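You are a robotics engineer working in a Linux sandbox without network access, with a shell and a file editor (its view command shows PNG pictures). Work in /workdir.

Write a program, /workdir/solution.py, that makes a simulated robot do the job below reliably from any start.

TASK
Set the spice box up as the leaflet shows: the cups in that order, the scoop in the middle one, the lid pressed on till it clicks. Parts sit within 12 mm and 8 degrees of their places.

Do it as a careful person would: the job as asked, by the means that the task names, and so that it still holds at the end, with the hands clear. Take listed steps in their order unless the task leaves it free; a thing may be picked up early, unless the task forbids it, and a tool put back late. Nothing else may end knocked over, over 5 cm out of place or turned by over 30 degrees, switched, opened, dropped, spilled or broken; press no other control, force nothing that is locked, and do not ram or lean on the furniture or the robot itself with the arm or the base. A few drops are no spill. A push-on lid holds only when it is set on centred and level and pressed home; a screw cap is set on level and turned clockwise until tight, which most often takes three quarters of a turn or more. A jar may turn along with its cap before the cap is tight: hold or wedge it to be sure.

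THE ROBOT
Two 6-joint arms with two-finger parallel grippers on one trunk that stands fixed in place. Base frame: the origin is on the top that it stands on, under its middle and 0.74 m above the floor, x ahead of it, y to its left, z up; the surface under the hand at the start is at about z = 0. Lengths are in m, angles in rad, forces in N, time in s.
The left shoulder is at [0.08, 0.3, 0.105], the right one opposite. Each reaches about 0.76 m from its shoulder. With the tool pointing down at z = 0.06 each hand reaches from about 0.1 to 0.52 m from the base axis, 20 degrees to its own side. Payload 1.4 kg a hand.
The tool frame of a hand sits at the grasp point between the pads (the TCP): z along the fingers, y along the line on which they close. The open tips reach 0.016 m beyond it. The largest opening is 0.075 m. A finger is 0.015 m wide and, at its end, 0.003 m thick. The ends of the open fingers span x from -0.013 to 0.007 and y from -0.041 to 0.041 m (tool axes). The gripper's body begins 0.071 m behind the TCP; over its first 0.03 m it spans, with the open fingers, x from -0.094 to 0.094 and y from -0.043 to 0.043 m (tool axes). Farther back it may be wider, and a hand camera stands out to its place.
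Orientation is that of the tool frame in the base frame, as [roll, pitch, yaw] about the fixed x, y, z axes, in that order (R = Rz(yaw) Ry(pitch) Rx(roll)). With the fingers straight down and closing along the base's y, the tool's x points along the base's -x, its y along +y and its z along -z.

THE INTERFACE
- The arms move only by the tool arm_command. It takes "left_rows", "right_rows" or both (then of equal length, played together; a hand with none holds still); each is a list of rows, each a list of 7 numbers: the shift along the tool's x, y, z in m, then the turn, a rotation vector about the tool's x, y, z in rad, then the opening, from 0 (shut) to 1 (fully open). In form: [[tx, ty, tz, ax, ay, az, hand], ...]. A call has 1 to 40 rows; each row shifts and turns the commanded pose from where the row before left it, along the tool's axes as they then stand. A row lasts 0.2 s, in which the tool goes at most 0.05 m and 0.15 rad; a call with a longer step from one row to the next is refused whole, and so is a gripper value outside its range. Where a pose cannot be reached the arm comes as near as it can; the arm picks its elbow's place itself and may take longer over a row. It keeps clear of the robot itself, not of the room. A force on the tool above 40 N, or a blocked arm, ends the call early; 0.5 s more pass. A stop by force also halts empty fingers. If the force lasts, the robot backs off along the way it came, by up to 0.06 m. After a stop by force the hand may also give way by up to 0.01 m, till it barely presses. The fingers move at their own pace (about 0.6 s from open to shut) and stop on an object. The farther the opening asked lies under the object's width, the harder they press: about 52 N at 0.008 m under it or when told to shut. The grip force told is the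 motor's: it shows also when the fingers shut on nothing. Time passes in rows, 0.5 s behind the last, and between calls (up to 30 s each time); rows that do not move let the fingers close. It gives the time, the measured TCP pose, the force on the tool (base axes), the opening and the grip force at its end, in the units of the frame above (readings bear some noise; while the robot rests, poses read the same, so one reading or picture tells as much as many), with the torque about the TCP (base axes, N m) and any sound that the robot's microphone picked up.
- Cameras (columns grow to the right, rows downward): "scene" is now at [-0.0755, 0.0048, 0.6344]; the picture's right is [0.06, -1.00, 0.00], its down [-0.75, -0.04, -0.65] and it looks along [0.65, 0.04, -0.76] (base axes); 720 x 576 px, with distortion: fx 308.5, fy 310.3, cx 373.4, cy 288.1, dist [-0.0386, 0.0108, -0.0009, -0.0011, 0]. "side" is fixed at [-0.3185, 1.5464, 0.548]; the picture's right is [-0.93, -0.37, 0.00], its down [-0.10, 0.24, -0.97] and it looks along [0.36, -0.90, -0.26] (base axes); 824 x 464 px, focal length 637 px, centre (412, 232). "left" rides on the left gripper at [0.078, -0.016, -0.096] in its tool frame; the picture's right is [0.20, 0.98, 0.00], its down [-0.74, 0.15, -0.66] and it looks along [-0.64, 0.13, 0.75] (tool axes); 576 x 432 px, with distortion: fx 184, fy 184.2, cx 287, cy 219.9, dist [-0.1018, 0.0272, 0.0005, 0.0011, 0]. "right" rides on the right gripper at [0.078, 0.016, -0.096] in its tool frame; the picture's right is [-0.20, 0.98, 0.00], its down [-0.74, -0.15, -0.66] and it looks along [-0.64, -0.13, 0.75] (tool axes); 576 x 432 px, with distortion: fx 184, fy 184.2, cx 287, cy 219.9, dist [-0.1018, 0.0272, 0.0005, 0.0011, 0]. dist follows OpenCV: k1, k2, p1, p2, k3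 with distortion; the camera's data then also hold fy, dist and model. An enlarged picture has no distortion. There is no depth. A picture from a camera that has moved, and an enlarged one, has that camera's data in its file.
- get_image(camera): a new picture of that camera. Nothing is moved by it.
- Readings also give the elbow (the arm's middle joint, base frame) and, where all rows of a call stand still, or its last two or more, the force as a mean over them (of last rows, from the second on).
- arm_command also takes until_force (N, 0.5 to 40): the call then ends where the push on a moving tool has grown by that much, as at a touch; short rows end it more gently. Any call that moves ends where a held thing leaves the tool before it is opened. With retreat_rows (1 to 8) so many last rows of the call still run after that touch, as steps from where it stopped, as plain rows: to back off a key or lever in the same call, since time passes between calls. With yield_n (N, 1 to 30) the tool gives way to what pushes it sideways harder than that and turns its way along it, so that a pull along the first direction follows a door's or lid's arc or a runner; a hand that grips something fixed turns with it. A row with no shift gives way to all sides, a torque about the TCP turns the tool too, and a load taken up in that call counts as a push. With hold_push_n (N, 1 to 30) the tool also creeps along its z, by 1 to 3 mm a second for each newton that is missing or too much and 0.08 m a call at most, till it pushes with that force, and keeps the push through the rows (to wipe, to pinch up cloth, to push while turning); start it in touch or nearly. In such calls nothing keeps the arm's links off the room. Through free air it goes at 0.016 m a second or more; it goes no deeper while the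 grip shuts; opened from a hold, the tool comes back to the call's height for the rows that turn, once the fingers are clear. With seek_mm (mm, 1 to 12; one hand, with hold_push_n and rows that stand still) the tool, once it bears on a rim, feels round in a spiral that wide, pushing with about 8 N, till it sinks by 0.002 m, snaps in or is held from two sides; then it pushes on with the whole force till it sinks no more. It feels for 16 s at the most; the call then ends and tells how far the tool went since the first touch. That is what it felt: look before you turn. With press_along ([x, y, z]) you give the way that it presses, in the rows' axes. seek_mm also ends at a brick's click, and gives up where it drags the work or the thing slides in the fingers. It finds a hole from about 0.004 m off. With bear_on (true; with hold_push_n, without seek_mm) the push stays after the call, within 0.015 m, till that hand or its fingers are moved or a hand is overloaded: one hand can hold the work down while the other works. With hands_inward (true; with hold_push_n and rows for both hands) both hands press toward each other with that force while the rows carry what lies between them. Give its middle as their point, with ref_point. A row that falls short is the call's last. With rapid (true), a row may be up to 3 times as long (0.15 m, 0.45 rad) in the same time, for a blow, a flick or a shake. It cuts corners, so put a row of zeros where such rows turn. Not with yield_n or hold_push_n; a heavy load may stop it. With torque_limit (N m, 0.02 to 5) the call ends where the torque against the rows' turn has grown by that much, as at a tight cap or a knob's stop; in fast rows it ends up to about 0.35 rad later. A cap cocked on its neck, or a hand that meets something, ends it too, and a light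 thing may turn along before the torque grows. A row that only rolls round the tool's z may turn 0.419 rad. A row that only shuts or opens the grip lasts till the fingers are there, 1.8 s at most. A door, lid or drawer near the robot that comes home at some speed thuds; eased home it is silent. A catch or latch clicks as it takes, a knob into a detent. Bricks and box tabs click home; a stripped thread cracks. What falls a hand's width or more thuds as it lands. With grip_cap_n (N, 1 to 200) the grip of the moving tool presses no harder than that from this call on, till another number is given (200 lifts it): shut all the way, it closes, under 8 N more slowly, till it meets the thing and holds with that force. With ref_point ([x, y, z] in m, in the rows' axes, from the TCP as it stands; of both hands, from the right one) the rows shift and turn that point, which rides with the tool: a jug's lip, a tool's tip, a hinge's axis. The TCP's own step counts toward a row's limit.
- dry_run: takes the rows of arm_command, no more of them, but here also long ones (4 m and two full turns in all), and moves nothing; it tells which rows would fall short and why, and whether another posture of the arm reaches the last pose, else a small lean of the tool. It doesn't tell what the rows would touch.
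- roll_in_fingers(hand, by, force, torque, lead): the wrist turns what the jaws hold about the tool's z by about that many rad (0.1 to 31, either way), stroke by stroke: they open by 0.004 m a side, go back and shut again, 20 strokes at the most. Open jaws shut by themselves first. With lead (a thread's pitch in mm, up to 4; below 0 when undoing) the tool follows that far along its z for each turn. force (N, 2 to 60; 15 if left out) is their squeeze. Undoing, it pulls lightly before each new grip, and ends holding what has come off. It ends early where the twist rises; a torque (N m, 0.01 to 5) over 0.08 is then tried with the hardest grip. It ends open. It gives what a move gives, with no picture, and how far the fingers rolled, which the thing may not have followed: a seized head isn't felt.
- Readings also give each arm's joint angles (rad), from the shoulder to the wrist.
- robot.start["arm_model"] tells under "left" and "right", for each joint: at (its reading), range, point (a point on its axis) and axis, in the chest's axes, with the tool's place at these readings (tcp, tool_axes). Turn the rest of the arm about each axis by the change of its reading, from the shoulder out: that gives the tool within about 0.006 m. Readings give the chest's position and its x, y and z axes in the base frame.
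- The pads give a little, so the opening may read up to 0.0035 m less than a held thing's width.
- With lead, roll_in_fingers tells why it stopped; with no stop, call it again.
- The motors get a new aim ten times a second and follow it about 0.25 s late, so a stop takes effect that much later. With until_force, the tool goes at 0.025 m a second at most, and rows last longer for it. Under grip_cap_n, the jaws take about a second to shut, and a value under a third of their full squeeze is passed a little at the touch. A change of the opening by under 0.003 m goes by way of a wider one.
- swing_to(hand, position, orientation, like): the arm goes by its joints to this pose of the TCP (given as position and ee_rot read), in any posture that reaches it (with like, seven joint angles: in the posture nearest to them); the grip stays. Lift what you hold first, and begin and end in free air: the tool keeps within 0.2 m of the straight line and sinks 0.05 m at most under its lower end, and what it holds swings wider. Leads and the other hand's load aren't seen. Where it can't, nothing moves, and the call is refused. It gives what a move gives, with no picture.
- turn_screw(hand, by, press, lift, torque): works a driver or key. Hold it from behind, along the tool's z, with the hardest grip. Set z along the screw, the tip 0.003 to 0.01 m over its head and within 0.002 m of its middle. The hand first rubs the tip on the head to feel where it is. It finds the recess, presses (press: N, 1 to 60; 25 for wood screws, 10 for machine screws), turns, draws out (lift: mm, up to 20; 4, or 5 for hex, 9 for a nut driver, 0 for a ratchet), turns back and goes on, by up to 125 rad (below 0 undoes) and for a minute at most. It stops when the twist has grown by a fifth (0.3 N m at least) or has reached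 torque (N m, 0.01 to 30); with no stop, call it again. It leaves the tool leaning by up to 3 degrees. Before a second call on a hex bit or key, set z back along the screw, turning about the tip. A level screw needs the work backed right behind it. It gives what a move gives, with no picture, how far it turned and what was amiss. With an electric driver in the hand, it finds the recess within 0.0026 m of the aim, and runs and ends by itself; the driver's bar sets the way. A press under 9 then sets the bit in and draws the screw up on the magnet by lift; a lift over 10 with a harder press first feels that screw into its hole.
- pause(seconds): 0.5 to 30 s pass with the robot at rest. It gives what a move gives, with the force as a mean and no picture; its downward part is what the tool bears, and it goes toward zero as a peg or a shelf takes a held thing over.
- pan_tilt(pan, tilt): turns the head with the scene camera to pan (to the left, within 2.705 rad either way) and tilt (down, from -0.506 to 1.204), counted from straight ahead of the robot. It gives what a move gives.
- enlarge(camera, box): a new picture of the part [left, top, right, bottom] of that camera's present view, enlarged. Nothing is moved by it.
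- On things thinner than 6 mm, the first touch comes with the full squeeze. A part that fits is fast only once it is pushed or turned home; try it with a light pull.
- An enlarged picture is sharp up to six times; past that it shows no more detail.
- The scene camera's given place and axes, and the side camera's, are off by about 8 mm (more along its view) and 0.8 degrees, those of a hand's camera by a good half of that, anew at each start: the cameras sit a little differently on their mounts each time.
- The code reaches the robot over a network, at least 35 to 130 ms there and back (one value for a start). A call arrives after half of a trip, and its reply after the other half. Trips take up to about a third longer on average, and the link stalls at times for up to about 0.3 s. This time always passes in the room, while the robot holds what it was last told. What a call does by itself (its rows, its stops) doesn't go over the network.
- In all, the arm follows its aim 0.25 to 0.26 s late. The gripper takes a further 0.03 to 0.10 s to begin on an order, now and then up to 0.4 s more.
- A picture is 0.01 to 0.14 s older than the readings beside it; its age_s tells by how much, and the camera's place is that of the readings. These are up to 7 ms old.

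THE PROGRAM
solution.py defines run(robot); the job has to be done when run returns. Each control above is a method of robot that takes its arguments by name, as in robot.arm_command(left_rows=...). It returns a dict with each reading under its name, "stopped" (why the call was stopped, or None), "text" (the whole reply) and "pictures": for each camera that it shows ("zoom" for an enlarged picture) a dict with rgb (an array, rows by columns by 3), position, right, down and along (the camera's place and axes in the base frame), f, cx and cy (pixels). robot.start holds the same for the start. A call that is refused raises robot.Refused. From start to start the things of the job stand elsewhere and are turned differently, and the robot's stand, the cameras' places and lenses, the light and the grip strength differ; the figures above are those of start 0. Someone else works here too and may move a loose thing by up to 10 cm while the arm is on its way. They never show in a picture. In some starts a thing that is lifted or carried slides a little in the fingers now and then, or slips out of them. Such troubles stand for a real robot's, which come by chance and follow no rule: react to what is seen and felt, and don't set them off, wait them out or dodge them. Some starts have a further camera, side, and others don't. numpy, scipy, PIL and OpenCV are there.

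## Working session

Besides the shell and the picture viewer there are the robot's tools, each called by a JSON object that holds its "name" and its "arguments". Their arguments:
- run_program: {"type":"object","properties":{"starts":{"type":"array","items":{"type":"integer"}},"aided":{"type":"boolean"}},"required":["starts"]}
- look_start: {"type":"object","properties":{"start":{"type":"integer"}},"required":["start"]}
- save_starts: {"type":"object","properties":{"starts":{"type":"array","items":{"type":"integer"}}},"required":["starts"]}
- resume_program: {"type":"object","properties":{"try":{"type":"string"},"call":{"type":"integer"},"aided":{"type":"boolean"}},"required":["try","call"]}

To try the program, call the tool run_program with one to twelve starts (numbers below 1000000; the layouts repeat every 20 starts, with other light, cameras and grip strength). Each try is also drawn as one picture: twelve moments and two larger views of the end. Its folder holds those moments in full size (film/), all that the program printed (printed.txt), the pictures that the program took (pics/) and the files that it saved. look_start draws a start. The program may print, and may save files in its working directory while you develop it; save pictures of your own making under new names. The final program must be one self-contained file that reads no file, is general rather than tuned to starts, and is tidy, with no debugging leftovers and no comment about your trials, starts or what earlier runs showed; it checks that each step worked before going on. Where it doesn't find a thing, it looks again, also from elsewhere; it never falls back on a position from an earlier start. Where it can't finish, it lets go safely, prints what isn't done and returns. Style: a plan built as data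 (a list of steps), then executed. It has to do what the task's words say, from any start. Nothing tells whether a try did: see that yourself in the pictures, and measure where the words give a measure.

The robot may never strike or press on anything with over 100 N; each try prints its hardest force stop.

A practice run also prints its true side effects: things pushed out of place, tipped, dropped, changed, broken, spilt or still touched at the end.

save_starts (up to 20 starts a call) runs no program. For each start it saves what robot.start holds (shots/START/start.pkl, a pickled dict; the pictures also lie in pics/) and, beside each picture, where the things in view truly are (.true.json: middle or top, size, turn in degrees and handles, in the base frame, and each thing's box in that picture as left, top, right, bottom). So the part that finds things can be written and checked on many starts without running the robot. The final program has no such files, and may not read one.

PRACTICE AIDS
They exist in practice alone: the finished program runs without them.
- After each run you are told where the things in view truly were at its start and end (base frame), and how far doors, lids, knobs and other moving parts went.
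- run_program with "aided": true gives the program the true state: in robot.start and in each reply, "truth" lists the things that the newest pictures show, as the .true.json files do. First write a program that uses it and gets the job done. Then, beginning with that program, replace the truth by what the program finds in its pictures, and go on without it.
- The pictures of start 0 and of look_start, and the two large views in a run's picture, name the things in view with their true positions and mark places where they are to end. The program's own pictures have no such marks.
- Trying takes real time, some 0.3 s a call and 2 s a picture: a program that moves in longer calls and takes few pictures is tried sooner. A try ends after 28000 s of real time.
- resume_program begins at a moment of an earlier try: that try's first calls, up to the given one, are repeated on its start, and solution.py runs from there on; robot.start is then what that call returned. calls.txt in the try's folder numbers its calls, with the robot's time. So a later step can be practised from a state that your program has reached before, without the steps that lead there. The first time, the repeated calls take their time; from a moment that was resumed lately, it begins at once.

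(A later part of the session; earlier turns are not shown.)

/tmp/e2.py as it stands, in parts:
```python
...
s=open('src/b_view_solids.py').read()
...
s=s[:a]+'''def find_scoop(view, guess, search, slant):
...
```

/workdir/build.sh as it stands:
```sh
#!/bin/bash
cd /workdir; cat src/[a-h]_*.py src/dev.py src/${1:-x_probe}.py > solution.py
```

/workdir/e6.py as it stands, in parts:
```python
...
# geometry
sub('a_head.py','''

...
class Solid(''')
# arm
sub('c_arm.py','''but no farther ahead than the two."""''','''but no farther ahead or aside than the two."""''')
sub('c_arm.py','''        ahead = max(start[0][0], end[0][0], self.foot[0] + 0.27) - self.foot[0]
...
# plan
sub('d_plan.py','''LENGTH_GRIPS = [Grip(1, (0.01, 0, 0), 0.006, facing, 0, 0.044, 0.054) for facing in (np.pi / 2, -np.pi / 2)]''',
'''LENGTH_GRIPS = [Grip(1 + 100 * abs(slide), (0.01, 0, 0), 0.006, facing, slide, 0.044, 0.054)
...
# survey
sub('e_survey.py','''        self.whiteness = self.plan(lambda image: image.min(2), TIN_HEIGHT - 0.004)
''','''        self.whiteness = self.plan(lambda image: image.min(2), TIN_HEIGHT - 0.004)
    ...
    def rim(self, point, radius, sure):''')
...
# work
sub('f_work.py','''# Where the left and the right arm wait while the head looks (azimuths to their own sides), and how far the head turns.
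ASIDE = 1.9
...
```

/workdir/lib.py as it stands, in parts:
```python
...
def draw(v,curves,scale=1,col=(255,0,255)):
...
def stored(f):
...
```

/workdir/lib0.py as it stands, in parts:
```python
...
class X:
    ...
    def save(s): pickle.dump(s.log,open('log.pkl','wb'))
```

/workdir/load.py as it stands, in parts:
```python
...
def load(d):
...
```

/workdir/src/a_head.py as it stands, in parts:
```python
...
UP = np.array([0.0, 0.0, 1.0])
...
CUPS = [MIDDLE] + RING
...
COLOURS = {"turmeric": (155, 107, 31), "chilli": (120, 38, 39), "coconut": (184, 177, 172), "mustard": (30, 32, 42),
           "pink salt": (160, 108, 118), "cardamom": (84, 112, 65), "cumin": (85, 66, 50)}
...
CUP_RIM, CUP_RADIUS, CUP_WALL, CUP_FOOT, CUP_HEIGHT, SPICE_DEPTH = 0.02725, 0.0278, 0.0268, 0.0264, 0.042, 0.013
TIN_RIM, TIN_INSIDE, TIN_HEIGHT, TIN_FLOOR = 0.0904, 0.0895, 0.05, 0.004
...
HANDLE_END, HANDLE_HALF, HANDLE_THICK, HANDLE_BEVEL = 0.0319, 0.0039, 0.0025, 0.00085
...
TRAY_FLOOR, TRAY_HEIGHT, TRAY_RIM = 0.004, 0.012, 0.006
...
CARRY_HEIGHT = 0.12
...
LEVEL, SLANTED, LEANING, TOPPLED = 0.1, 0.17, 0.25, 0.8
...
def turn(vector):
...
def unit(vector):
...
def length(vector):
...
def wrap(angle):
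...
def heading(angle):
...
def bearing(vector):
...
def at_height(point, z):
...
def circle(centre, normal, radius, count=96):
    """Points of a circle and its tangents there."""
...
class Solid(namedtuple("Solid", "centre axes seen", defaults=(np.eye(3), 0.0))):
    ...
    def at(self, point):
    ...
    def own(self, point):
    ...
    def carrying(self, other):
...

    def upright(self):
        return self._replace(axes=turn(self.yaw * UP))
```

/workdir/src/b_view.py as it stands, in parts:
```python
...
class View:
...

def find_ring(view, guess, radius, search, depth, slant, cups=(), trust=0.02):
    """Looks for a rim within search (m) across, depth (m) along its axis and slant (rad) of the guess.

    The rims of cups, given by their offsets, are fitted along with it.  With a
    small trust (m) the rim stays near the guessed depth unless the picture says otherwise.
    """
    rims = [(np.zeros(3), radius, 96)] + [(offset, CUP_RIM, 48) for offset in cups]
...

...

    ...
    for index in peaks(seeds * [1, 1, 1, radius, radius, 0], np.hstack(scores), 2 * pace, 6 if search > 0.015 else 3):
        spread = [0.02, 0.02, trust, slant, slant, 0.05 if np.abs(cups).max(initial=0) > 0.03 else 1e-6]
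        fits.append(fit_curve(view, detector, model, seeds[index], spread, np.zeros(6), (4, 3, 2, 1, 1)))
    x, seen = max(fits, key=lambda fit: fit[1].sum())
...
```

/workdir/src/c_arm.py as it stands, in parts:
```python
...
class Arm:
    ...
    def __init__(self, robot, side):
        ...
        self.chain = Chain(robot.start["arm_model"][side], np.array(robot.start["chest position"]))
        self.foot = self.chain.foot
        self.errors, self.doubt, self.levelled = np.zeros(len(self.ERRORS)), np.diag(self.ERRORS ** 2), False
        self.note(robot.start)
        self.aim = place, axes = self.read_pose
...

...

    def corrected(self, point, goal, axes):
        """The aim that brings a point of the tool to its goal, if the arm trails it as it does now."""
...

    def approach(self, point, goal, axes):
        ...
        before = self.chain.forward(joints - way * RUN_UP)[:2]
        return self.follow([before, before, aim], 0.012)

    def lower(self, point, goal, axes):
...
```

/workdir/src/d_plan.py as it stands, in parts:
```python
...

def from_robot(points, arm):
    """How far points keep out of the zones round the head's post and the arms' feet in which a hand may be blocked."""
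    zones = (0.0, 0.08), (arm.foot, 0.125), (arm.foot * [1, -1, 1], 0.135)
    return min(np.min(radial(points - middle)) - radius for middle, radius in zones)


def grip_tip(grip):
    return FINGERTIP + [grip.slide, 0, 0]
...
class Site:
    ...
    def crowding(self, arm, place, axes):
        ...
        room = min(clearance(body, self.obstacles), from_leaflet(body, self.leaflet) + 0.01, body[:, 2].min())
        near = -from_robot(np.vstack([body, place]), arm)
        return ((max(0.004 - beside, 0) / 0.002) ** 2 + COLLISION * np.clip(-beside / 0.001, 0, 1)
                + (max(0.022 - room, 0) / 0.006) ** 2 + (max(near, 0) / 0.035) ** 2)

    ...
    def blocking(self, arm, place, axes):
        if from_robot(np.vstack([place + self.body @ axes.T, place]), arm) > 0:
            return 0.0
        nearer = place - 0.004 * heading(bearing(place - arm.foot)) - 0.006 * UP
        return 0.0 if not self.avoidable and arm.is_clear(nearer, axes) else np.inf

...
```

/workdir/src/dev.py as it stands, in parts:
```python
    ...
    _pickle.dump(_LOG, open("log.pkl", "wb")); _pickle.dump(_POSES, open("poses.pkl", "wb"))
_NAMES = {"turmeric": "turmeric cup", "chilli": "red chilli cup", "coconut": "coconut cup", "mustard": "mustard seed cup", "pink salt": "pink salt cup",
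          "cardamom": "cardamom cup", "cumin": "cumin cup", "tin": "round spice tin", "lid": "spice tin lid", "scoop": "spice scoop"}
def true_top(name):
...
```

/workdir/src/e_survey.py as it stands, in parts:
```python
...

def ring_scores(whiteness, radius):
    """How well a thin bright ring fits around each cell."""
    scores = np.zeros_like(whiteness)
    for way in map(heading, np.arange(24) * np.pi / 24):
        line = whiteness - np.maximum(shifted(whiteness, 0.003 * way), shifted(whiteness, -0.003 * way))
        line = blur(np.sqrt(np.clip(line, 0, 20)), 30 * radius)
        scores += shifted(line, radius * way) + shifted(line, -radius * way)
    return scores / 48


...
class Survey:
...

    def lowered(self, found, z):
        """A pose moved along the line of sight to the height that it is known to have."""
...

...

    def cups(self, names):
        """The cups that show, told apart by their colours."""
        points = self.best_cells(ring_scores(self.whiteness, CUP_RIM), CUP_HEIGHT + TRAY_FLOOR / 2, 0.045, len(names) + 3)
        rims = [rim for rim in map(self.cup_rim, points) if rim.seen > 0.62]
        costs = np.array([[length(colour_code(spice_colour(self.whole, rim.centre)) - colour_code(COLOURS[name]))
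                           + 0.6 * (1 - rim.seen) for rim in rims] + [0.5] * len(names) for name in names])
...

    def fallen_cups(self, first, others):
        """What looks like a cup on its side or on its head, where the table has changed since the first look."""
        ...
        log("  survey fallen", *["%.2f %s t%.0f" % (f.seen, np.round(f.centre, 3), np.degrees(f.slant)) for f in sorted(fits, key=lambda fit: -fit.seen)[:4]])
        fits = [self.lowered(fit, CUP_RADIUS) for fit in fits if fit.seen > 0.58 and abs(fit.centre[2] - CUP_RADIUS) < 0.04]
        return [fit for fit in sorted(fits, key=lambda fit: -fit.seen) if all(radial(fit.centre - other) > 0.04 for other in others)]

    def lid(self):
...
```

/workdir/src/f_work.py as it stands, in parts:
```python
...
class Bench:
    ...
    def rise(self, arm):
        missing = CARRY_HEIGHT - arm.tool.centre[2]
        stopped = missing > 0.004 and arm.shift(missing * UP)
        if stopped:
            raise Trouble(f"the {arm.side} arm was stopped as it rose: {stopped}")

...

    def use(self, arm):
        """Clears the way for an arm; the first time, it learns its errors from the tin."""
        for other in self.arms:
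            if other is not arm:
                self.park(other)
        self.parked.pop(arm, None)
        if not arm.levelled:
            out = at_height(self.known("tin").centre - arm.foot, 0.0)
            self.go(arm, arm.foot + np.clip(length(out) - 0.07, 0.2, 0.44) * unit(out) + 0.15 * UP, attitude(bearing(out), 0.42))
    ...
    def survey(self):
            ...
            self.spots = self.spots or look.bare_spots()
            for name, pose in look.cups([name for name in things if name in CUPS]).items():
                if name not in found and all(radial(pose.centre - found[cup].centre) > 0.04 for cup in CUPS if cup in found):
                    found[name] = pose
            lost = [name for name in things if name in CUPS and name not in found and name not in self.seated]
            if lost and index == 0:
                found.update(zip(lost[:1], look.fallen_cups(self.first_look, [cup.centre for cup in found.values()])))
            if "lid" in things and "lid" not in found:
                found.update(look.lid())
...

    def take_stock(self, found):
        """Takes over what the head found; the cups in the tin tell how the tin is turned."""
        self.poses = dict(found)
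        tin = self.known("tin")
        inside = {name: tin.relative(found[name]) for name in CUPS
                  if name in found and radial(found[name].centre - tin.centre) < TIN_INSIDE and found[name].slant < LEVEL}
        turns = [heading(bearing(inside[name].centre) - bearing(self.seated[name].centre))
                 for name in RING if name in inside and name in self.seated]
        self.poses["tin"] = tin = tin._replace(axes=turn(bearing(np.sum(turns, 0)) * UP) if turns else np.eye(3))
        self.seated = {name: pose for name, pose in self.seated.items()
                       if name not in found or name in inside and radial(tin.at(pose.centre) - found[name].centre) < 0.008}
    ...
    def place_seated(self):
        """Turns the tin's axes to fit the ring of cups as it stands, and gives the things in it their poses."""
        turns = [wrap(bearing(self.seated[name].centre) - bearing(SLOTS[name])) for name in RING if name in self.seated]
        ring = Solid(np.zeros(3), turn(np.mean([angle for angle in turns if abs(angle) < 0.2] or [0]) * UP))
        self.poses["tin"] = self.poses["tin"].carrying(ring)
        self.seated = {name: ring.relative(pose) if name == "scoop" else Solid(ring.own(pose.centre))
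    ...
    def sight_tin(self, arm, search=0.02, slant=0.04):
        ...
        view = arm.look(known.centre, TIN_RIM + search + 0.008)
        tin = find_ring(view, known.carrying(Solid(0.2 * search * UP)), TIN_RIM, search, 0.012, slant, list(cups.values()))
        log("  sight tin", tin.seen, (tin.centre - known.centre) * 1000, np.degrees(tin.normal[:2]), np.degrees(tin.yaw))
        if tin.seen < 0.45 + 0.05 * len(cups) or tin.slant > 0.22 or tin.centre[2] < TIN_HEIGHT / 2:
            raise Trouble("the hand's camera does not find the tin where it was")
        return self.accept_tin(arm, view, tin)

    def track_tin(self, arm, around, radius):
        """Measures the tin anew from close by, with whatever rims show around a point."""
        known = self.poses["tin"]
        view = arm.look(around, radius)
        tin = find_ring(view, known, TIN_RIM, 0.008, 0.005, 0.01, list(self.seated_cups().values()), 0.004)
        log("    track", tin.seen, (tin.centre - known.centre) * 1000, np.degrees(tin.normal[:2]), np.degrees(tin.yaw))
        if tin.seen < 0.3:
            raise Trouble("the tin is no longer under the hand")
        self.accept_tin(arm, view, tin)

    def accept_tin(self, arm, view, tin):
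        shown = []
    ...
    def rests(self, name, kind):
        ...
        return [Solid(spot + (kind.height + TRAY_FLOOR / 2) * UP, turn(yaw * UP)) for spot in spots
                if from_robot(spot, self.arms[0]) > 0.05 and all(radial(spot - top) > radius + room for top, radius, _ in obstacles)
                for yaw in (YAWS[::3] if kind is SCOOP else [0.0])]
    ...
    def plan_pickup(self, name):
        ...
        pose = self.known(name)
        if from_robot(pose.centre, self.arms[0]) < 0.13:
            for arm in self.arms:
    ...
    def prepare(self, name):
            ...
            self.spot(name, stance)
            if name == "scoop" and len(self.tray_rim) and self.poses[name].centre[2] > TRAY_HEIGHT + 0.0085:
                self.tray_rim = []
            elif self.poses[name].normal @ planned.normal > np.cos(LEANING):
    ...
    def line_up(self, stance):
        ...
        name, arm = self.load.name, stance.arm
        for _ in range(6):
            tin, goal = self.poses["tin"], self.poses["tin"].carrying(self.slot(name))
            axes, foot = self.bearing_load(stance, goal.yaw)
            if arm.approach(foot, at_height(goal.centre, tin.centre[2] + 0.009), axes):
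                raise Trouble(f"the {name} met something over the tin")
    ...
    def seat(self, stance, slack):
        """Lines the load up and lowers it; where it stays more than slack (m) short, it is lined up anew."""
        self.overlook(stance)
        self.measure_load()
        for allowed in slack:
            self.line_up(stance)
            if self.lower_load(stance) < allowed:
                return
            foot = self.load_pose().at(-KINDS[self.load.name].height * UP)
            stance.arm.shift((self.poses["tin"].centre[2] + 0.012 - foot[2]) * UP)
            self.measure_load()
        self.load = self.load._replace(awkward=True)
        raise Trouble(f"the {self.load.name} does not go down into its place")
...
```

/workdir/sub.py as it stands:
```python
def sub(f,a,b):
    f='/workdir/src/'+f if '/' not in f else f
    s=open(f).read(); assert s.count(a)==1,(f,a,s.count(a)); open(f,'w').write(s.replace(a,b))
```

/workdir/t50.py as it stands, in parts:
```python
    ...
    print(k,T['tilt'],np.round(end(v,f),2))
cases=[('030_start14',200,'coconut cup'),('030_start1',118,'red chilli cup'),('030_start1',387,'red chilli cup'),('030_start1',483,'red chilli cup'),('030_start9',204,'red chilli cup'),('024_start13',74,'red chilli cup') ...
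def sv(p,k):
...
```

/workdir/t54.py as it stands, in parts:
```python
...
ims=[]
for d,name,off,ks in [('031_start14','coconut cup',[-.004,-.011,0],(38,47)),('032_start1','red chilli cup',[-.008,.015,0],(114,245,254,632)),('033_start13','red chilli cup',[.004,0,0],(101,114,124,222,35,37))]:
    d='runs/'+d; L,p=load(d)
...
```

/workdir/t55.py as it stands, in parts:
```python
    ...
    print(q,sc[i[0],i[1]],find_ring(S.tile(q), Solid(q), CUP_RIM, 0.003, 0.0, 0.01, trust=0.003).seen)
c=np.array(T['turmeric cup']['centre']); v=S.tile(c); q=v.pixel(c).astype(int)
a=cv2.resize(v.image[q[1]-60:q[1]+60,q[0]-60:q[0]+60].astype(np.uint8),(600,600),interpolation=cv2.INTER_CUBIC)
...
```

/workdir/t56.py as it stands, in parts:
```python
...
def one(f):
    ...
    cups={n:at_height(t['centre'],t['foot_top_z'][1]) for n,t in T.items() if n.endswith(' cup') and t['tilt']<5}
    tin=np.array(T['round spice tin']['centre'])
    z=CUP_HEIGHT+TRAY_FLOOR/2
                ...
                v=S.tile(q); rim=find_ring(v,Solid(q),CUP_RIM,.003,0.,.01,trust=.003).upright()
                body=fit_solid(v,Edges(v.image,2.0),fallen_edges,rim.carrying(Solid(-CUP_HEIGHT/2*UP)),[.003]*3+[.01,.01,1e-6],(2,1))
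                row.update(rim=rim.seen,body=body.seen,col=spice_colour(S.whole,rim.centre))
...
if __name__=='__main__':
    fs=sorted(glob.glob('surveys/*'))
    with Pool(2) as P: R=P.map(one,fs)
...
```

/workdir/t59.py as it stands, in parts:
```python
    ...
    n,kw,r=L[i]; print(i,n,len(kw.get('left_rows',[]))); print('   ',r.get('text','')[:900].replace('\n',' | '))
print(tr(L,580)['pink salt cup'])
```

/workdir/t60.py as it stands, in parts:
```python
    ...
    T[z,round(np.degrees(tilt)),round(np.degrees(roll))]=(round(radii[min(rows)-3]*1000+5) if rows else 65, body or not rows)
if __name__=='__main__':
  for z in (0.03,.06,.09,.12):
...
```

View /tmp/a.png

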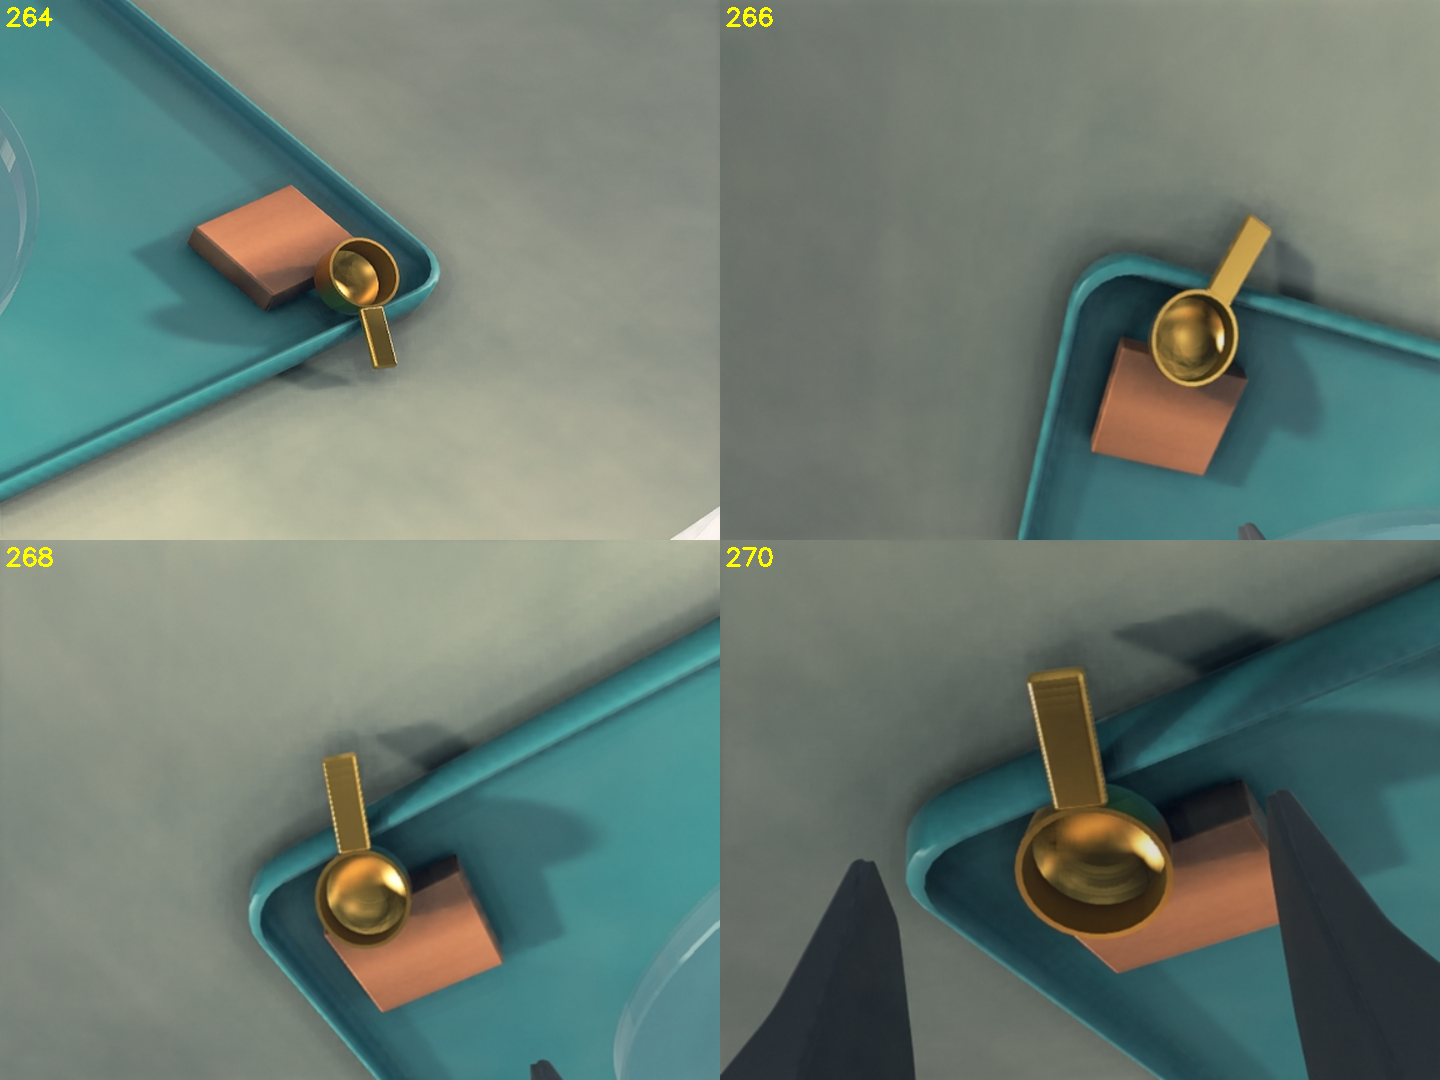

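```bash
cd /workdir; cp -r src src_034; sed -i 's/fallen_edges/cup_edges/g' src/*.py t4*.py t5*.py; cat > /tmp/e.py <<'E'
import sys; sys.path.insert(0,'/workdir')
from sub import sub
# ---- survey
sub('e_survey.py','''    def lowered(self, found, z):''','''    def cup_outline(self, point):
        """The rim at a point, from the outline of the whole cup."""
        view, half = self.tile(point), CUP_HEIGHT / 2 * UP
        body = fit_solid(view, Edges(view.image, 2.0), cup_edges, Solid(point - half), [0.003] * 3 + [0.01, 0.01, 1e-6], (3, 2, 1))
        return self.lowered(Solid(body.centre + half, seen=body.seen + 0.08), point[2])

    def lowered(self, found, z):''')
sub('e_survey.py','''    def cups(self, names):
        """The cups that show, told apart by their colours."""
        points = self.best_cells(ring_scores(self.whiteness, CUP_RIM), CUP_HEIGHT + TRAY_FLOOR / 2, 0.045, len(names) + 3)
        rims = [rim for rim in map(self.cup_rim, points) if rim.seen > 0.62]
''','''    def cups(self, names, dull):
        """The cups that show, told apart by their colours.  Those with a dull rim show by their outline."""
        points = self.best_cells(ring_scores(self.whiteness, CUP_RIM), CUP_HEIGHT + TRAY_FLOOR / 2, 0.045, 15 if dull else 10)
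        rims = [rim for rim in map(self.cup_outline if dull else self.cup_rim, points) if rim.seen > 0.62]
''')
sub('f_work.py','''            for name, pose in look.cups([name for name in things if name in CUPS]).items():
                if name not in found and all(radial(pose.centre - found[cup].centre) > 0.04 for cup in CUPS if cup in found):
                    found[name] = pose
            lost = [name for name in things if name in CUPS and name not in found and name not in self.seated]
            if lost and index == 0:
                found.update(zip(lost[:1], look.fallen_cups(self.first_look, [cup.centre for cup in found.values()])))
''','''            self.find_cups(look, [name for name in things if name in CUPS], found, index == 0)
''')
sub('f_work.py','''    def take_stock(self, found):''','''    def find_cups(self, look, names, found, as_at_first):
        """Adds cups to what is found: those with a bright rim, then, while one is missing, fallen ones and dull ones."""
        def add(cups):
            for name, pose in cups:
                if name not in found and all(radial(pose.centre - found[cup].centre) > 0.04 for cup in CUPS if cup in found):
                    found[name] = pose
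            return [name for name in names if name not in found and name not in self.seated]

        lost = add(look.cups(names, False).items())
        if lost and as_at_first:
            lost = add((lost[0], pose) for pose in look.fallen_cups(self.first_look))
        if lost:
            add(pair for pair in look.cups(names, True).items() if pair[0] in lost)

    def take_stock(self, found):''')
sub('e_survey.py','def fallen_cups(self, first, others):','def fallen_cups(self, first):')
sub('e_survey.py','''        fits = [self.lowered(fit, CUP_RADIUS) for fit in fits if fit.seen > 0.58 and abs(fit.centre[2] - CUP_RADIUS) < 0.04]
        return [fit for fit in sorted(fits, key=lambda fit: -fit.seen) if all(radial(fit.centre - other) > 0.04 for other in others)]
''','''        return [self.lowered(fit, CUP_RADIUS) for fit in sorted(fits, key=lambda fit: -fit.seen)
                if fit.seen > 0.58 and abs(fit.centre[2] - CUP_RADIUS) < 0.04]
''')
# ---- stock
sub('f_work.py','''        """Takes over what the head found; the cups in the tin tell how the tin is turned."""
        self.poses = dict(found)
        tin = self.known("tin")
        inside = {name: tin.relative(found[name]) for name in CUPS
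                  if name in found and radial(found[name].centre - tin.centre) < TIN_INSIDE and found[name].slant < LEVEL}
        turns = [heading(bearing(inside[name].centre) - bearing(self.seated[name].centre))
                 for name in RING if name in inside and name in self.seated]
        self.poses["tin"] = tin = tin._replace(axes=turn(bearing(np.sum(turns, 0)) * UP) if turns else np.eye(3))
''','''        """Takes over what the head found; the cups in the tin help to tell where the tin stands and how it is turned."""
        self.poses = dict(found)
        middle = self.known("tin").centre
        inside = [name for name in CUPS
                  if name in found and radial(found[name].centre - middle) < TIN_INSIDE and found[name].slant < LEVEL]
        pairs = [(self.seated[name].centre, found[name].centre) for name in inside if name in self.seated]
        self.poses["tin"] = tin = fitted_frame(*np.swapaxes([(np.zeros(3), middle), *pairs], 0, 1), TIN_HEIGHT)
''')
sub('a_head.py','''    def upright(self):
        return self._replace(axes=turn(self.yaw * UP))
''','''    def upright(self):
        return self._replace(axes=turn(self.yaw * UP))


def fitted_frame(own, seen, z):
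    """The level pose at a height that lays points given in its own axes best on where they are seen."""
    a, b = own - own.mean(0), seen - seen.mean(0)
    axes = turn(np.arctan2(np.cross(a, b)[:, 2].sum(), (a * b)[:, :2].sum() + 1e-4) * UP)
    return Solid(at_height(seen.mean(0) - axes @ own.mean(0), z), axes)
''')
sub('f_work.py','''        """Turns the tin's axes to fit the ring of cups as it stands, and gives the things in it their poses."""
        turns = [wrap(bearing(self.seated[name].centre) - bearing(SLOTS[name])) for name in RING if name in self.seated]
        ring = Solid(np.zeros(3), turn(np.mean([angle for angle in turns if abs(angle) < 0.2] or [0]) * UP))
''','''        """Turns the tin's axes between the ring of cups as it stands and straight ahead, and poses what is in it."""
        turns = [wrap(bearing(self.seated[name].centre) - bearing(SLOTS[name])) for name in RING if name in self.seated]
        turns, yaw = [angle for angle in turns if abs(angle) < 0.2], self.poses["tin"].yaw
        angle = np.mean(turns) - np.clip((yaw + np.mean(turns)) / (1 + len(turns) / 1.5), -0.03, 0.03) if turns else -yaw
        ring = Solid(np.zeros(3), turn(angle * UP))
''')
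# ---- tracking
sub('b_view.py','def find_ring(view, guess, radius, search, depth, slant, cups=(), trust=0.02):','def find_ring(view, guess, radius, search, depth, slant, cups=(), trust=0.02, twist=1e-6):')
sub('b_view.py','''    The rims of cups, given by their offsets, are fitted along with it.  With a
    small trust (m) the rim stays near the guessed depth unless the picture says otherwise.
''','''    The rims of cups, given by their offsets, are fitted along with it, and may turn it by about twist (rad).
    With a small trust (m) the rim stays near the guessed depth unless the picture says otherwise.
''')
sub('b_view.py','''        spread = [0.02, 0.02, trust, slant, slant, 0.05 if np.abs(cups).max(initial=0) > 0.03 else 1e-6]
''','''        spread = [0.02, 0.02, trust, slant, slant, twist]
''')
sub('f_work.py','''        tin = find_ring(view, known.carrying(Solid(0.2 * search * UP)), TIN_RIM, search, 0.012, slant, list(cups.values()))
''','''        tin = find_ring(view, known.carrying(Solid(0.2 * search * UP)), TIN_RIM, search, 0.012, slant, list(cups.values()),
                        twist=0.05 if set(cups) & set(RING) else 1e-6)
''')
sub('f_work.py','''        return self.accept_tin(arm, view, tin)

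''','''        cups = {name: find_ring(view, tin.carrying(Solid(offset)), CUP_RIM, 0.007, 0.0, 0.003, trust=0.0004)
                for name, offset in cups.items()}
        shown = [name for name in cups if cups[name].seen > 0.38]
        self.seated.update({name: Solid(at_height(tin.own(cups[name].centre), SUNK[2])) for name in shown})
        self.accept_tin(arm, tin)
        return shown

''')
sub('f_work.py','''        self.accept_tin(arm, view, tin)

    def accept_tin(self, arm, view, tin):
        shown = []
        for name, offset in self.seated_cups().items():
            cup = find_ring(view, tin.carrying(Solid(offset)), CUP_RIM, 0.007, 0.0, 0.003, trust=0.0004)
            if cup.seen > 0.38:
                self.seated[name] = Solid(at_height(tin.own(cup.centre), SUNK[2]))
                shown.append(name)
        self.poses["tin"] = arm.learn(tin, at_height(self.poses["tin"].centre, TIN_HEIGHT)).upright()
        self.place_seated()
        return shown
''','''        self.accept_tin(arm, tin)

    def accept_tin(self, arm, tin):
        self.poses["tin"] = arm.learn(tin, at_height(self.poses["tin"].centre, TIN_HEIGHT)).upright()
        self.place_seated()
''')
sub('f_work.py','''        self.overlook(stance)
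        self.measure_load()
        for allowed in slack:
            self.line_up(stance)
            if self.lower_load(stance) < allowed:
                return
            foot = self.load_pose().at(-KINDS[self.load.name].height * UP)
            stance.arm.shift((self.poses["tin"].centre[2] + 0.012 - foot[2]) * UP)
            self.measure_load()
''','''        for allowed in slack:
            self.overlook(stance)
            self.measure_load()
            self.line_up(stance)
            if self.lower_load(stance) < allowed:
                return
            self.rise(stance.arm)
''')
# ---- inspect
sub('f_work.py','''        """Clears the way for an arm; the first time, it learns its errors from the tin."""
        for other in self.arms:
            if other is not arm:
                self.park(other)
        self.parked.pop(arm, None)
        if not arm.levelled:
''','''        """Clears the way for an arm.  The first time, and when told to, it inspects the tin and so learns its errors."""
        for other in self.arms:
            if other is not arm:
                self.park(other)
        self.parked.pop(arm, None)
        if inspect or not arm.levelled:
''')
sub('f_work.py','    def use(self, arm):','    def use(self, arm, inspect=False):')
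sub('f_work.py','''        for _ in range(6):
            if not self.load:
                self.take(name)
''','''        if name in self.seated_cups() and not self.load:
            self.use(min(self.arms, key=lambda arm: radial(self.poses["tin"].centre - arm.foot)), inspect=True)
        for _ in range(0 if self.is_done(name) else 6):
            if not self.load:
                self.take(name)
''')
# ---- scoop
sub('f_work.py','''            if name == "scoop" and len(self.tray_rim) and self.poses[name].centre[2] > TRAY_HEIGHT + 0.0085:
''','''            lowest = self.poses[name].centre[2] + min(HANDLE_END * self.poses[name].axes[2, 0], 0)
            if name == "scoop" and len(self.tray_rim) and lowest > TRAY_HEIGHT + 0.0085:
''')
# ---- near the robot
sub('f_work.py','''        missing = CARRY_HEIGHT - arm.tool.centre[2]
        stopped = missing > 0.004 and arm.shift(missing * UP)
        if stopped:
''','''        missing = CARRY_HEIGHT - arm.tool.centre[2]
        stopped = missing > 0.004 and arm.edge_to(arm.aim[0] + missing * UP, arm.aim[1])
        if stopped:
''')
sub('c_arm.py','''    def corrected(self, point, goal, axes):''','''    def edge_to(self, place, axes):
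        """Moves to a pose nearby; where the robot's own body is in the way, it keeps a little farther from it."""
        stopped = self.follow([(place, axes)], 0.015)
        for _ in range(4):
            if stopped and "robot's body" in stopped:
                step = 0.005 * unit(at_height(place - min(self.posts, key=lambda post: radial(post - place)), 0.0))
                place = place + step
                stopped = self.follow([(self.aim[0] + step, self.aim[1]), (place, axes)], 0.015)
        return stopped

    def from_posts(self, points):
        """How far points lie from the nearest of the robot's posts: the arm's own foot, the other one, the head's."""
        offsets = np.reshape(points, (-1, 1, 3)) - self.posts
        return np.hypot(radial(offsets), np.maximum(offsets[..., 2], 0)).min(1)

    def leeway(self, place, axes):
        """About how far the hand is from being blocked by the robot; three balls stand for its camera and its jaws."""
        balls = np.array([[0.09, np.copysign(0.02, self.eye[0][1]), -0.081], [-0.009, 0.037, -0.035], [-0.009, -0.037, -0.035]])
        return np.min(self.from_posts(place + balls @ axes.T) - [0.073, 0.09, 0.09])

    def corrected(self, point, goal, axes):''')
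sub('c_arm.py','''        return self.follow([before, before, aim], 0.012)
''','''        stopped = self.follow([before, before, aim], 0.012)
        return self.edge_to(*aim) if stopped and "robot's body" in stopped else stopped
''')
sub('c_arm.py','''        self.foot = self.chain.foot
''','''        self.foot = self.chain.foot
        self.posts = np.array([self.foot + 0.1 * UP, self.foot * [1, -1, 1] + 0.4 * UP, 0.7 * UP])
''')
sub('d_plan.py','''def from_robot(points, arm):
    """How far points keep out of the zones round the head's post and the arms' feet in which a hand may be blocked."""
    zones = (0.0, 0.08), (arm.foot, 0.125), (arm.foot * [1, -1, 1], 0.135)
    return min(np.min(radial(points - middle)) - radius for middle, radius in zones)


''','')
sub('d_plan.py','''        near = -from_robot(np.vstack([body, place]), arm)
''','')
sub('d_plan.py','''(max(near, 0) / 0.035) ** 2)''','''(max(0.025 - arm.leeway(place, axes), 0) / 0.012) ** 2)''')
sub('d_plan.py','''        if from_robot(np.vstack([place + self.body @ axes.T, place]), arm) > 0:
''','''        if arm.leeway(place, axes) > 0.05:
''')
sub('d_plan.py','nearer = place - 0.004 * heading','nearer = place - 0.005 * heading')
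sub('f_work.py','if from_robot(spot, self.arms[0]) > 0.05 and','if self.arms[0].from_posts(spot) > 0.17 and')
sub('f_work.py','if from_robot(pose.centre, self.arms[0]) < 0.13:','if self.arms[0].from_posts(pose.centre) < 0.26:')
E
python /tmp/e.py; grep -n from_robot src/*.py; ./build.sh; python -c "import solution"; rm -f log.txt; cat sub.py
```

```text
src/x_topple.py:4:    spots = [s for s in bench.spots if 0.2 < radial(s - arm.foot) < 0.45 and from_robot(s, arm) > 0.06 and s[0] < 0.42]
def sub(f,a,b):
    f='/workdir/src/'+f if '/' not in f else f
    s=open(f).read(); assert s.count(a)==1,(f,a,s.count(a)); open(f,'w').write(s.replace(a,b))
```

```bash
cd /workdir; cat > t62.py <<'E'
from lib import *
import lib,glob
from multiprocessing import Pool
lib.log=lambda *a:None
N={"turmeric": "turmeric cup", "chilli": "red chilli cup", "coconut": "coconut cup", "mustard": "mustard seed cup", "pink salt": "pink salt cup","cardamom": "cardamom cup", "cumin": "cumin cup"}
def one(f):
    S,T,key=stored(f)
    a=S.cups(CUPS,False); b=S.cups(CUPS,True); out=[]
    for n in CUPS:
        if N[n] not in T: continue
        t=T[N[n]]
        if n in a:
            if radial(a[n].centre-t['centre'])>.036: out.append('%s WRONG-bright'%n)
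        elif n in b and all(radial(b[n].centre-p.centre)>.04 for p in a.values()):
            out.append('%s dull %.2f off %.0f t%d'%(n,b[n].seen,1000*radial(b[n].centre-t['centre']),t['tilt']))
        elif radial(np.subtract(t['centre'],T['round spice tin']['centre']))>.09: out.append('%s lost t%d'%(n,t['tilt']))
    return f[8:-4],out
if __name__=='__main__':
    with Pool(2) as P:
        for f,o in P.map(one,sorted(glob.glob('surveys/*'))):
            if o: print(f,o)
E
time OMP_NUM_THREADS=1 OPENBLAS_NUM_THREADS=1 python t62.py
```

```text
Still running in the background as job /tmp/bash_jobs.1000/5144f31b0693 (pid 11019).
```

```bash
cd /workdir; top -bn1 | head -12; cat /tmp/bash_jobs.1000/5144f31b0693/stdout
```

```text
top - 08:21:50 up 14:11,  0 users,  load average: 0.03, 0.21, 0.77
Tasks: 78 total, 1 running, 77 sleep, 0 d-sleep, 0 stopped, 0 zombie
%Cpu(s):  0.0 us,  2.3 sy,  0.0 ni, 95.3 id,  0.0 wa,  0.0 hi,  0.0 si,  2.3 st 
MiB Mem :   3987.2 total,   1627.0 free,   2414.8 used,    139.0 buff/cache     
MiB Swap:      0.0 total,      0.0 free,      0.0 used.   1572.4 avail Mem 

  PID USER      PR  NI    VIRT    RES    SHR S  %CPU  %MEM     TIME+ COMMAND
    1 root      10 -10   68004  14736   9980 S   0.0   0.4   3:08.88 process_a+
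    2 root      20   0       0      0      0 S   0.0   0.0   0:00.01 kthreadd
    3 root      20   0       0      0      0 S   0.0   0.0   0:00.00 pool_work+
    4 root       0 -20       0      0      0 I   0.0   0.0   0:00.00 kworker/R+
    5 root       0 -20       0      0      0 I   0.0   0.0   0:00.00 kworker/R+
```

```bash
cd /workdir; kill -- -$(cat /tmp/bash_jobs.1000/5144f31b0693/pid); sleep 1; sed -i 's/^lib.log=.*/lib.log=lambda *a:None; cv2.setNumThreads(1)/; s/P.map(one,sorted(glob.glob(.surveys\/\*.)))/P.imap(one,sorted(glob.glob("surveys\/*")))/; s/print(f,o)/print(f,o,flush=True)/' t62.py; free -m | head -2; OMP_NUM_THREADS=1 OPENBLAS_NUM_THREADS=1 timeout 560 python t62.py
```

```text
               total        used        free      shared  buff/cache   available
Mem:            3987         323        3718          13         139        3664
015_start0_123 ['mustard lost t2']
015_start1_267 ['coconut dull 0.76 off 27 t0']
015_start2_11 ['turmeric lost t0']
015_start2_707 ['coconut dull 0.83 off 2 t0']
018_start10_64 ['turmeric lost t1']
018_start10_80 ['turmeric lost t2']
018_start10_95 ['turmeric lost t1']
018_start1_234 ['coconut dull 0.83 off 27 t0']
018_start1_405 ['coconut dull 0.81 off 26 t0']
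018_start8_198 ['coconut dull 0.89 off 4 t0', 'mustard lost t89']
018_start8_218 ['coconut dull 0.88 off 4 t0', 'mustard lost t89']
018_start8_236 ['coconut dull 0.87 off 4 t0', 'mustard lost t89']
022_start1_171 ['coconut dull 0.73 off 27 t0', 'pink salt lost t0']
022_start1_315 ['coconut dull 0.71 off 26 t0']
024_start13_104 ['chilli lost t166']
024_start13_78 ['chilli lost t166']
024_start13_91 ['chilli lost t166', 'cumin lost t0']
028_start12_29 ['mustard lost t0']
028_start16_1128 ['coconut dull 0.86 off 2 t0']
028_start16_1229 ['coconut dull 0.80 off 2 t0']
028_start17_291 ['cumin dull 0.71 off 20 t0']
028_start17_39 ['chilli lost t0']
028_start20_236 ['coconut dull 0.79 off 19 t0']
028_start20_349 ['coconut dull 0.78 off 19 t0']
029_start22_280 ['coconut dull 0.73 off 20 t0']
029_start26_262 ['coconut dull 0.84 off 10 t0']
029_start28_15 ['coconut dull 0.76 off 13 t0']
029_start28_170 ['coconut dull 0.87 off 11 t0']
029_start28_277 ['coconut dull 0.71 off 11 t0']
029_start28_292 ['coconut dull 0.69 off 11 t0']
029_start28_308 ['coconut dull 0.70 off 11 t0', 'cumin dull 0.63 off 12 t0']
029_start28_589 ['coconut dull 0.74 off 11 t0', 'cumin lost t0']
029_start28_604 ['coconut dull 0.84 off 16 t0']
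029_start29_15 ['cumin lost t0']
029_start29_177 ['coconut dull 0.84 off 11 t0', 'cumin lost t0']
029_start29_260 ['coconut dull 0.85 off 11 t0']
029_start40_42 ['turmeric lost t10', 'coconut lost t0', 'pink salt lost t0', 'cumin lost t0']
029_start40_55 ['turmeric lost t8', 'coconut lost t0', 'pink salt lost t0', 'cumin lost t0']
029_start40_68 ['coconut lost t0', 'pink salt lost t0']
030_start12_106 ['turmeric lost t0']
030_start12_182 ['mustard lost t0']
030_start12_75 ['turmeric lost t0']
030_start12_90 ['turmeric lost t0', 'mustard lost t0']
030_start14_248 ['coconut lost t89']
030_start14_263 ['coconut lost t89', 'cumin lost t0']
030_start1_135 ['chilli lost t180']
030_start1_149 ['chilli lost t180', 'coconut lost t0']
030_start1_261 ['chilli lost t180']
030_start1_288 ['chilli lost t180', 'coconut lost t0']
030_start9_219 ['chilli lost t68', 'cumin dull 0.62 off 15 t0']
030_start9_232 ['chilli lost t68', 'pink salt lost t0']
```

```bash
cd /workdir; cat > t63.py <<'E'
from lib import *
import lib
lib.log=lambda *a:None
ims=[]
for f,n in (('034_start60_15','turmeric cup'),('034_start60_28','turmeric cup'),('034_start60_40','turmeric cup'),('015_start2_11','turmeric cup'),('029_start29_15','cumin cup'),('028_start17_39','red chilli cup'),('030_start12_182','mustard seed cup'),('029_start28_589','cumin cup')):
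    S,T,key=stored('surveys/%s.pkl'%f); c=np.array(T[n]['centre'])
    pts=S.best_cells(ring_scores(S.whiteness,CUP_RIM),.044,.045,15)
    k=int(np.argmin([radial(q-c) for q in pts])); r=S.cup_outline(pts[k])
    name={'red chilli cup':'chilli','mustard seed cup':'mustard'}.get(n,n[:-4])
    print(f,c,'rank',k,'d %.3f'%radial(pts[k]-c),'seen %.2f'%r.seen,'col %.2f'%length(colour_code(spice_colour(S.whole,r.centre))-colour_code(COLOURS[name])),name in S.cups(CUPS,True))
    v=S.tile(c); q=v.pixel(r.centre).astype(int)*3; im=draw(v,[circle(r.centre,UP,CUP_RIM,24)[0]],3); im=cv2.copyMakeBorder(im,150,150,150,150,cv2.BORDER_CONSTANT); ims.append(im[q[1]:q[1]+300,q[0]:q[0]+300])
Image.fromarray(np.vstack([np.hstack(ims[:4]),np.hstack(ims[4:])])).save('/tmp/a.png')
E
python t63.py
```

```text
034_start60_15 [0.578 0.2   0.021] rank 9 d 0.005 seen 0.76 col 0.04 True
034_start60_28 [0.578 0.2   0.021] rank 0 d 0.153 seen 0.77 col 1.37 False
034_start60_40 [0.578 0.2   0.021] rank 7 d 0.005 seen 0.71 col 0.13 True
015_start2_11 [0.237 0.537 0.021] rank 8 d 0.004 seen 0.48 col 1.24 False
029_start29_15 [0.476 0.025 0.021] rank 6 d 0.019 seen 0.58 col 0.08 False
028_start17_39 [0.566 0.268 0.021] rank 7 d 0.017 seen 0.48 col 0.11 False
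030_start12_182 [0.453 0.111 0.025] rank 8 d 0.015 seen 0.54 col 0.24 False
029_start28_589 [ 0.459 -0.068  0.025] rank 6 d 0.010 seen 0.58 col 0.40 False
```

View /tmp/a.png

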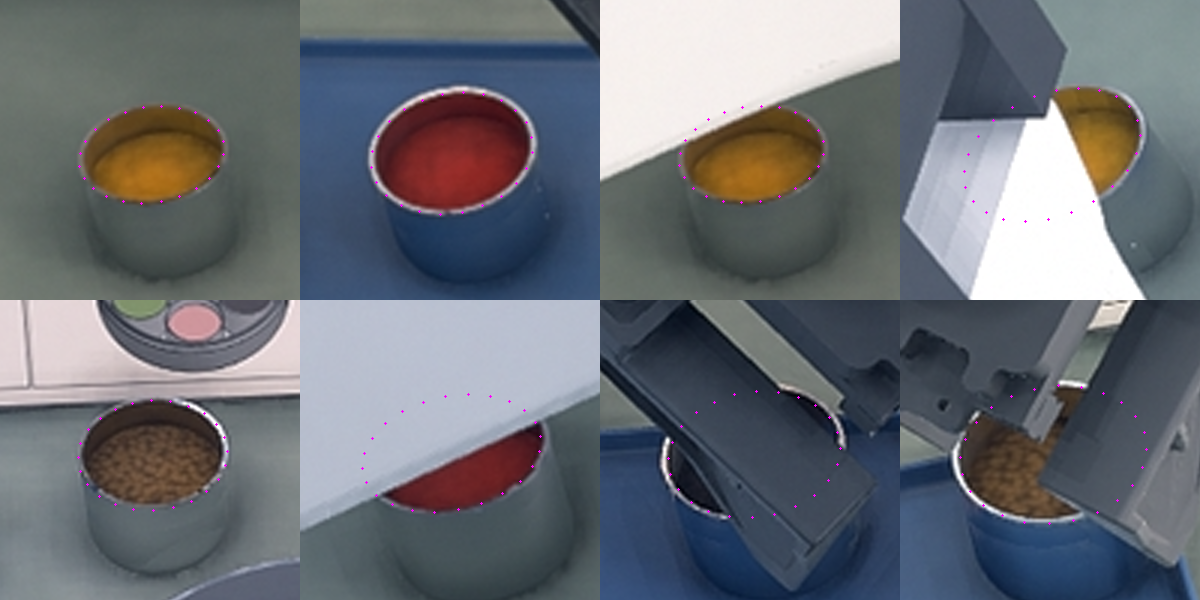

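```bash
cd /workdir; cat > /tmp/e.py <<'E'
import sys; sys.path.insert(0,'/workdir')
from sub import sub
sub('e_survey.py','''def ring_scores(whiteness, radius):
    """How well a thin bright ring fits around each cell."""
    scores = np.zeros_like(whiteness)
    for way in map(heading, np.arange(24) * np.pi / 24):
        line = whiteness - np.maximum(shifted(whiteness, 0.003 * way), shifted(whiteness, -0.003 * way))
        line = blur(np.sqrt(np.clip(line, 0, 20)), 30 * radius)
''','''def ridges(plan, way):
    return plan - np.maximum(shifted(plan, 0.003 * way), shifted(plan, -0.003 * way))


def colour_steps(plan, way):
    return np.linalg.norm(shifted(plan, 0.0015 * way) - shifted(plan, -0.0015 * way), axis=2) / 2


def ring_scores(plan, radius, marks=ridges):
    """How well a ring of marks fits around each cell."""
    scores = np.zeros(plan.shape[:2], np.float32)
    for way in map(heading, np.arange(24) * np.pi / 24):
        line = blur(np.sqrt(np.clip(marks(plan, way), 0, 20)), 30 * radius)
''')
sub('e_survey.py','''        points = self.best_cells(ring_scores(self.whiteness, CUP_RIM), CUP_HEIGHT + TRAY_FLOOR / 2, 0.045, 15 if dull else 10)
''','''        z, scores = CUP_HEIGHT + TRAY_FLOOR / 2, ring_scores(self.whiteness, CUP_RIM)
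        if dull:
            scores += ring_scores(self.plan(np.asarray, z), CUP_WALL, colour_steps)
        points = self.best_cells(scores, z, 0.045, 15 if dull else 10)
''')
sub('e_survey.py','''        body = fit_solid(view, Edges(view.image, 2.0), cup_edges, Solid(point - half), [0.003] * 3 + [0.01, 0.01, 1e-6], (3, 2, 1))
''','''        detector, starts = Edges(view.image, 2.0), [Solid(point - half + [x, 0, 0]) for x in ticks(0.004, 0.002)]
        body = max((fit_solid(view, detector, cup_edges, start, [0.003] * 3 + [0.01, 0.01, 1e-6], (2, 1)) for start in starts),
                   key=lambda fit: fit.seen)
''')
sub('e_survey.py','seen=body.seen + 0.08','seen=body.seen + 0.06')
E
python /tmp/e.py; sed -i 's/pts=S.best_cells(ring_scores(S.whiteness,CUP_RIM),/pts=S.best_cells(ring_scores(S.whiteness,CUP_RIM)+ring_scores(S.plan(np.asarray,.044),CUP_WALL,colour_steps),/' t63.py; python t63.py
sed -i 's/sorted(glob.glob("surveys\/\*"))/[f for f in sorted(glob.glob("surveys\/*")) if any(k in f for k in ("018_start8","024_start13","029_start28","030_","031","032","033","_15.","_16.","_14."))]/' t62.py; (OMP_NUM_THREADS=1 OPENBLAS_NUM_THREADS=1 nohup python t62.py > t62.out 2>&1 &)
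echo "034_start27 5" > resume_start.txt; ./build.sh x_resume
```

```text
034_start60_15 [0.578 0.2   0.021] rank 6 d 0.009 seen 0.78 col 0.04 True
034_start60_28 [0.578 0.2   0.021] rank 11 d 0.009 seen 0.55 col 1.35 False
034_start60_40 [0.578 0.2   0.021] rank 5 d 0.009 seen 0.70 col 0.13 True
015_start2_11 [0.237 0.537 0.021] rank 7 d 0.004 seen 0.47 col 1.24 False
029_start29_15 [0.476 0.025 0.021] rank 6 d 0.018 seen 0.61 col 0.08 False
028_start17_39 [0.566 0.268 0.021] rank 13 d 0.018 seen 0.47 col 0.11 False
030_start12_182 [0.453 0.111 0.025] rank 7 d 0.018 seen 0.52 col 0.24 False
029_start28_589 [ 0.459 -0.068  0.025] rank 6 d 0.010 seen 0.59 col 0.32 False
```

{"name": "resume_program", "arguments": {"try": "runs/034_start27", "call": 582, "aided": true}}

```text
start 27: the program ran to its end; ended at 713 s after 1155 calls; force stops 0; side effects: none; picture: runs/036_start27/film.png
truly, at the start (base frame, m): round spice tin middle [0.367, 0.073, 0.025], turned -95.0 degrees; turmeric cup middle [0.197, 0.176, 0.021], turned 115.0 degrees; red chilli cup middle [0.44, 0.27, 0.025], turned -176.0 degrees; coconut cup middle [0.162, 0.003, 0.021], turned -47.0 degrees; mustard seed cup middle [0.286, 0.379, 0.025], turned -90.0 degrees; pink salt cup middle [0.153, 0.344, 0.021], turned 13.0 degrees; cardamom cup middle [0.547, 0.335, 0.021], turned 153.0 degrees; cumin cup middle [0.37, 0.438, 0.025], turned 15.0 degrees; spice scoop middle [0.29, -0.321, 0.018], turned 93.0 degrees; spice tin lid middle [0.34, -0.159, 0.023], turned -94.0 degrees; blue tray middle [0.369, 0.335, 0.006], turned -90.0 degrees; teal tray middle [0.369, -0.19, 0.006], turned -91.0 degrees; leaflet middle [0.633, 0.064, 0.133], turned -91.0 degrees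; blue basket middle [0.414, -0.688, 0.018], turned 0.0 degrees; folded yellow t-shirt middle [0.187, -0.655, 0.01], turned -91.0 degrees; folded yellow t-shirt middle [0.183, -0.659, 0.03], turned -89.0 degrees
truly, at the end (base frame, m): round spice tin middle [0.367, 0.073, 0.025], turned -95.0 degrees; turmeric cup middle [0.366, 0.074, 0.025], turned 174.0 degrees; red chilli cup middle [0.423, 0.076, 0.025], turned -176.0 degrees; coconut cup middle [0.397, 0.025, 0.025], turned -47.0 degrees; mustard seed cup middle [0.339, 0.021, 0.025], turned -90.0 degrees; pink salt cup middle [0.308, 0.07, 0.025], turned -133.0 degrees; cardamom cup middle [0.547, 0.335, 0.021], turned 153.0 degrees; cumin cup middle [0.37, 0.438, 0.025], turned 15.0 degrees; spice scoop middle [0.29, -0.321, 0.018], turned 93.0 degrees; spice tin lid middle [0.34, -0.159, 0.023], turned -94.0 degrees; folded yellow t-shirt middle [0.183, -0.659, 0.03], turned -89.0 degrees
Trouble at 'put the pink salt cup in its place': the pink salt did not come down on the table.
The spice box is set up.
```

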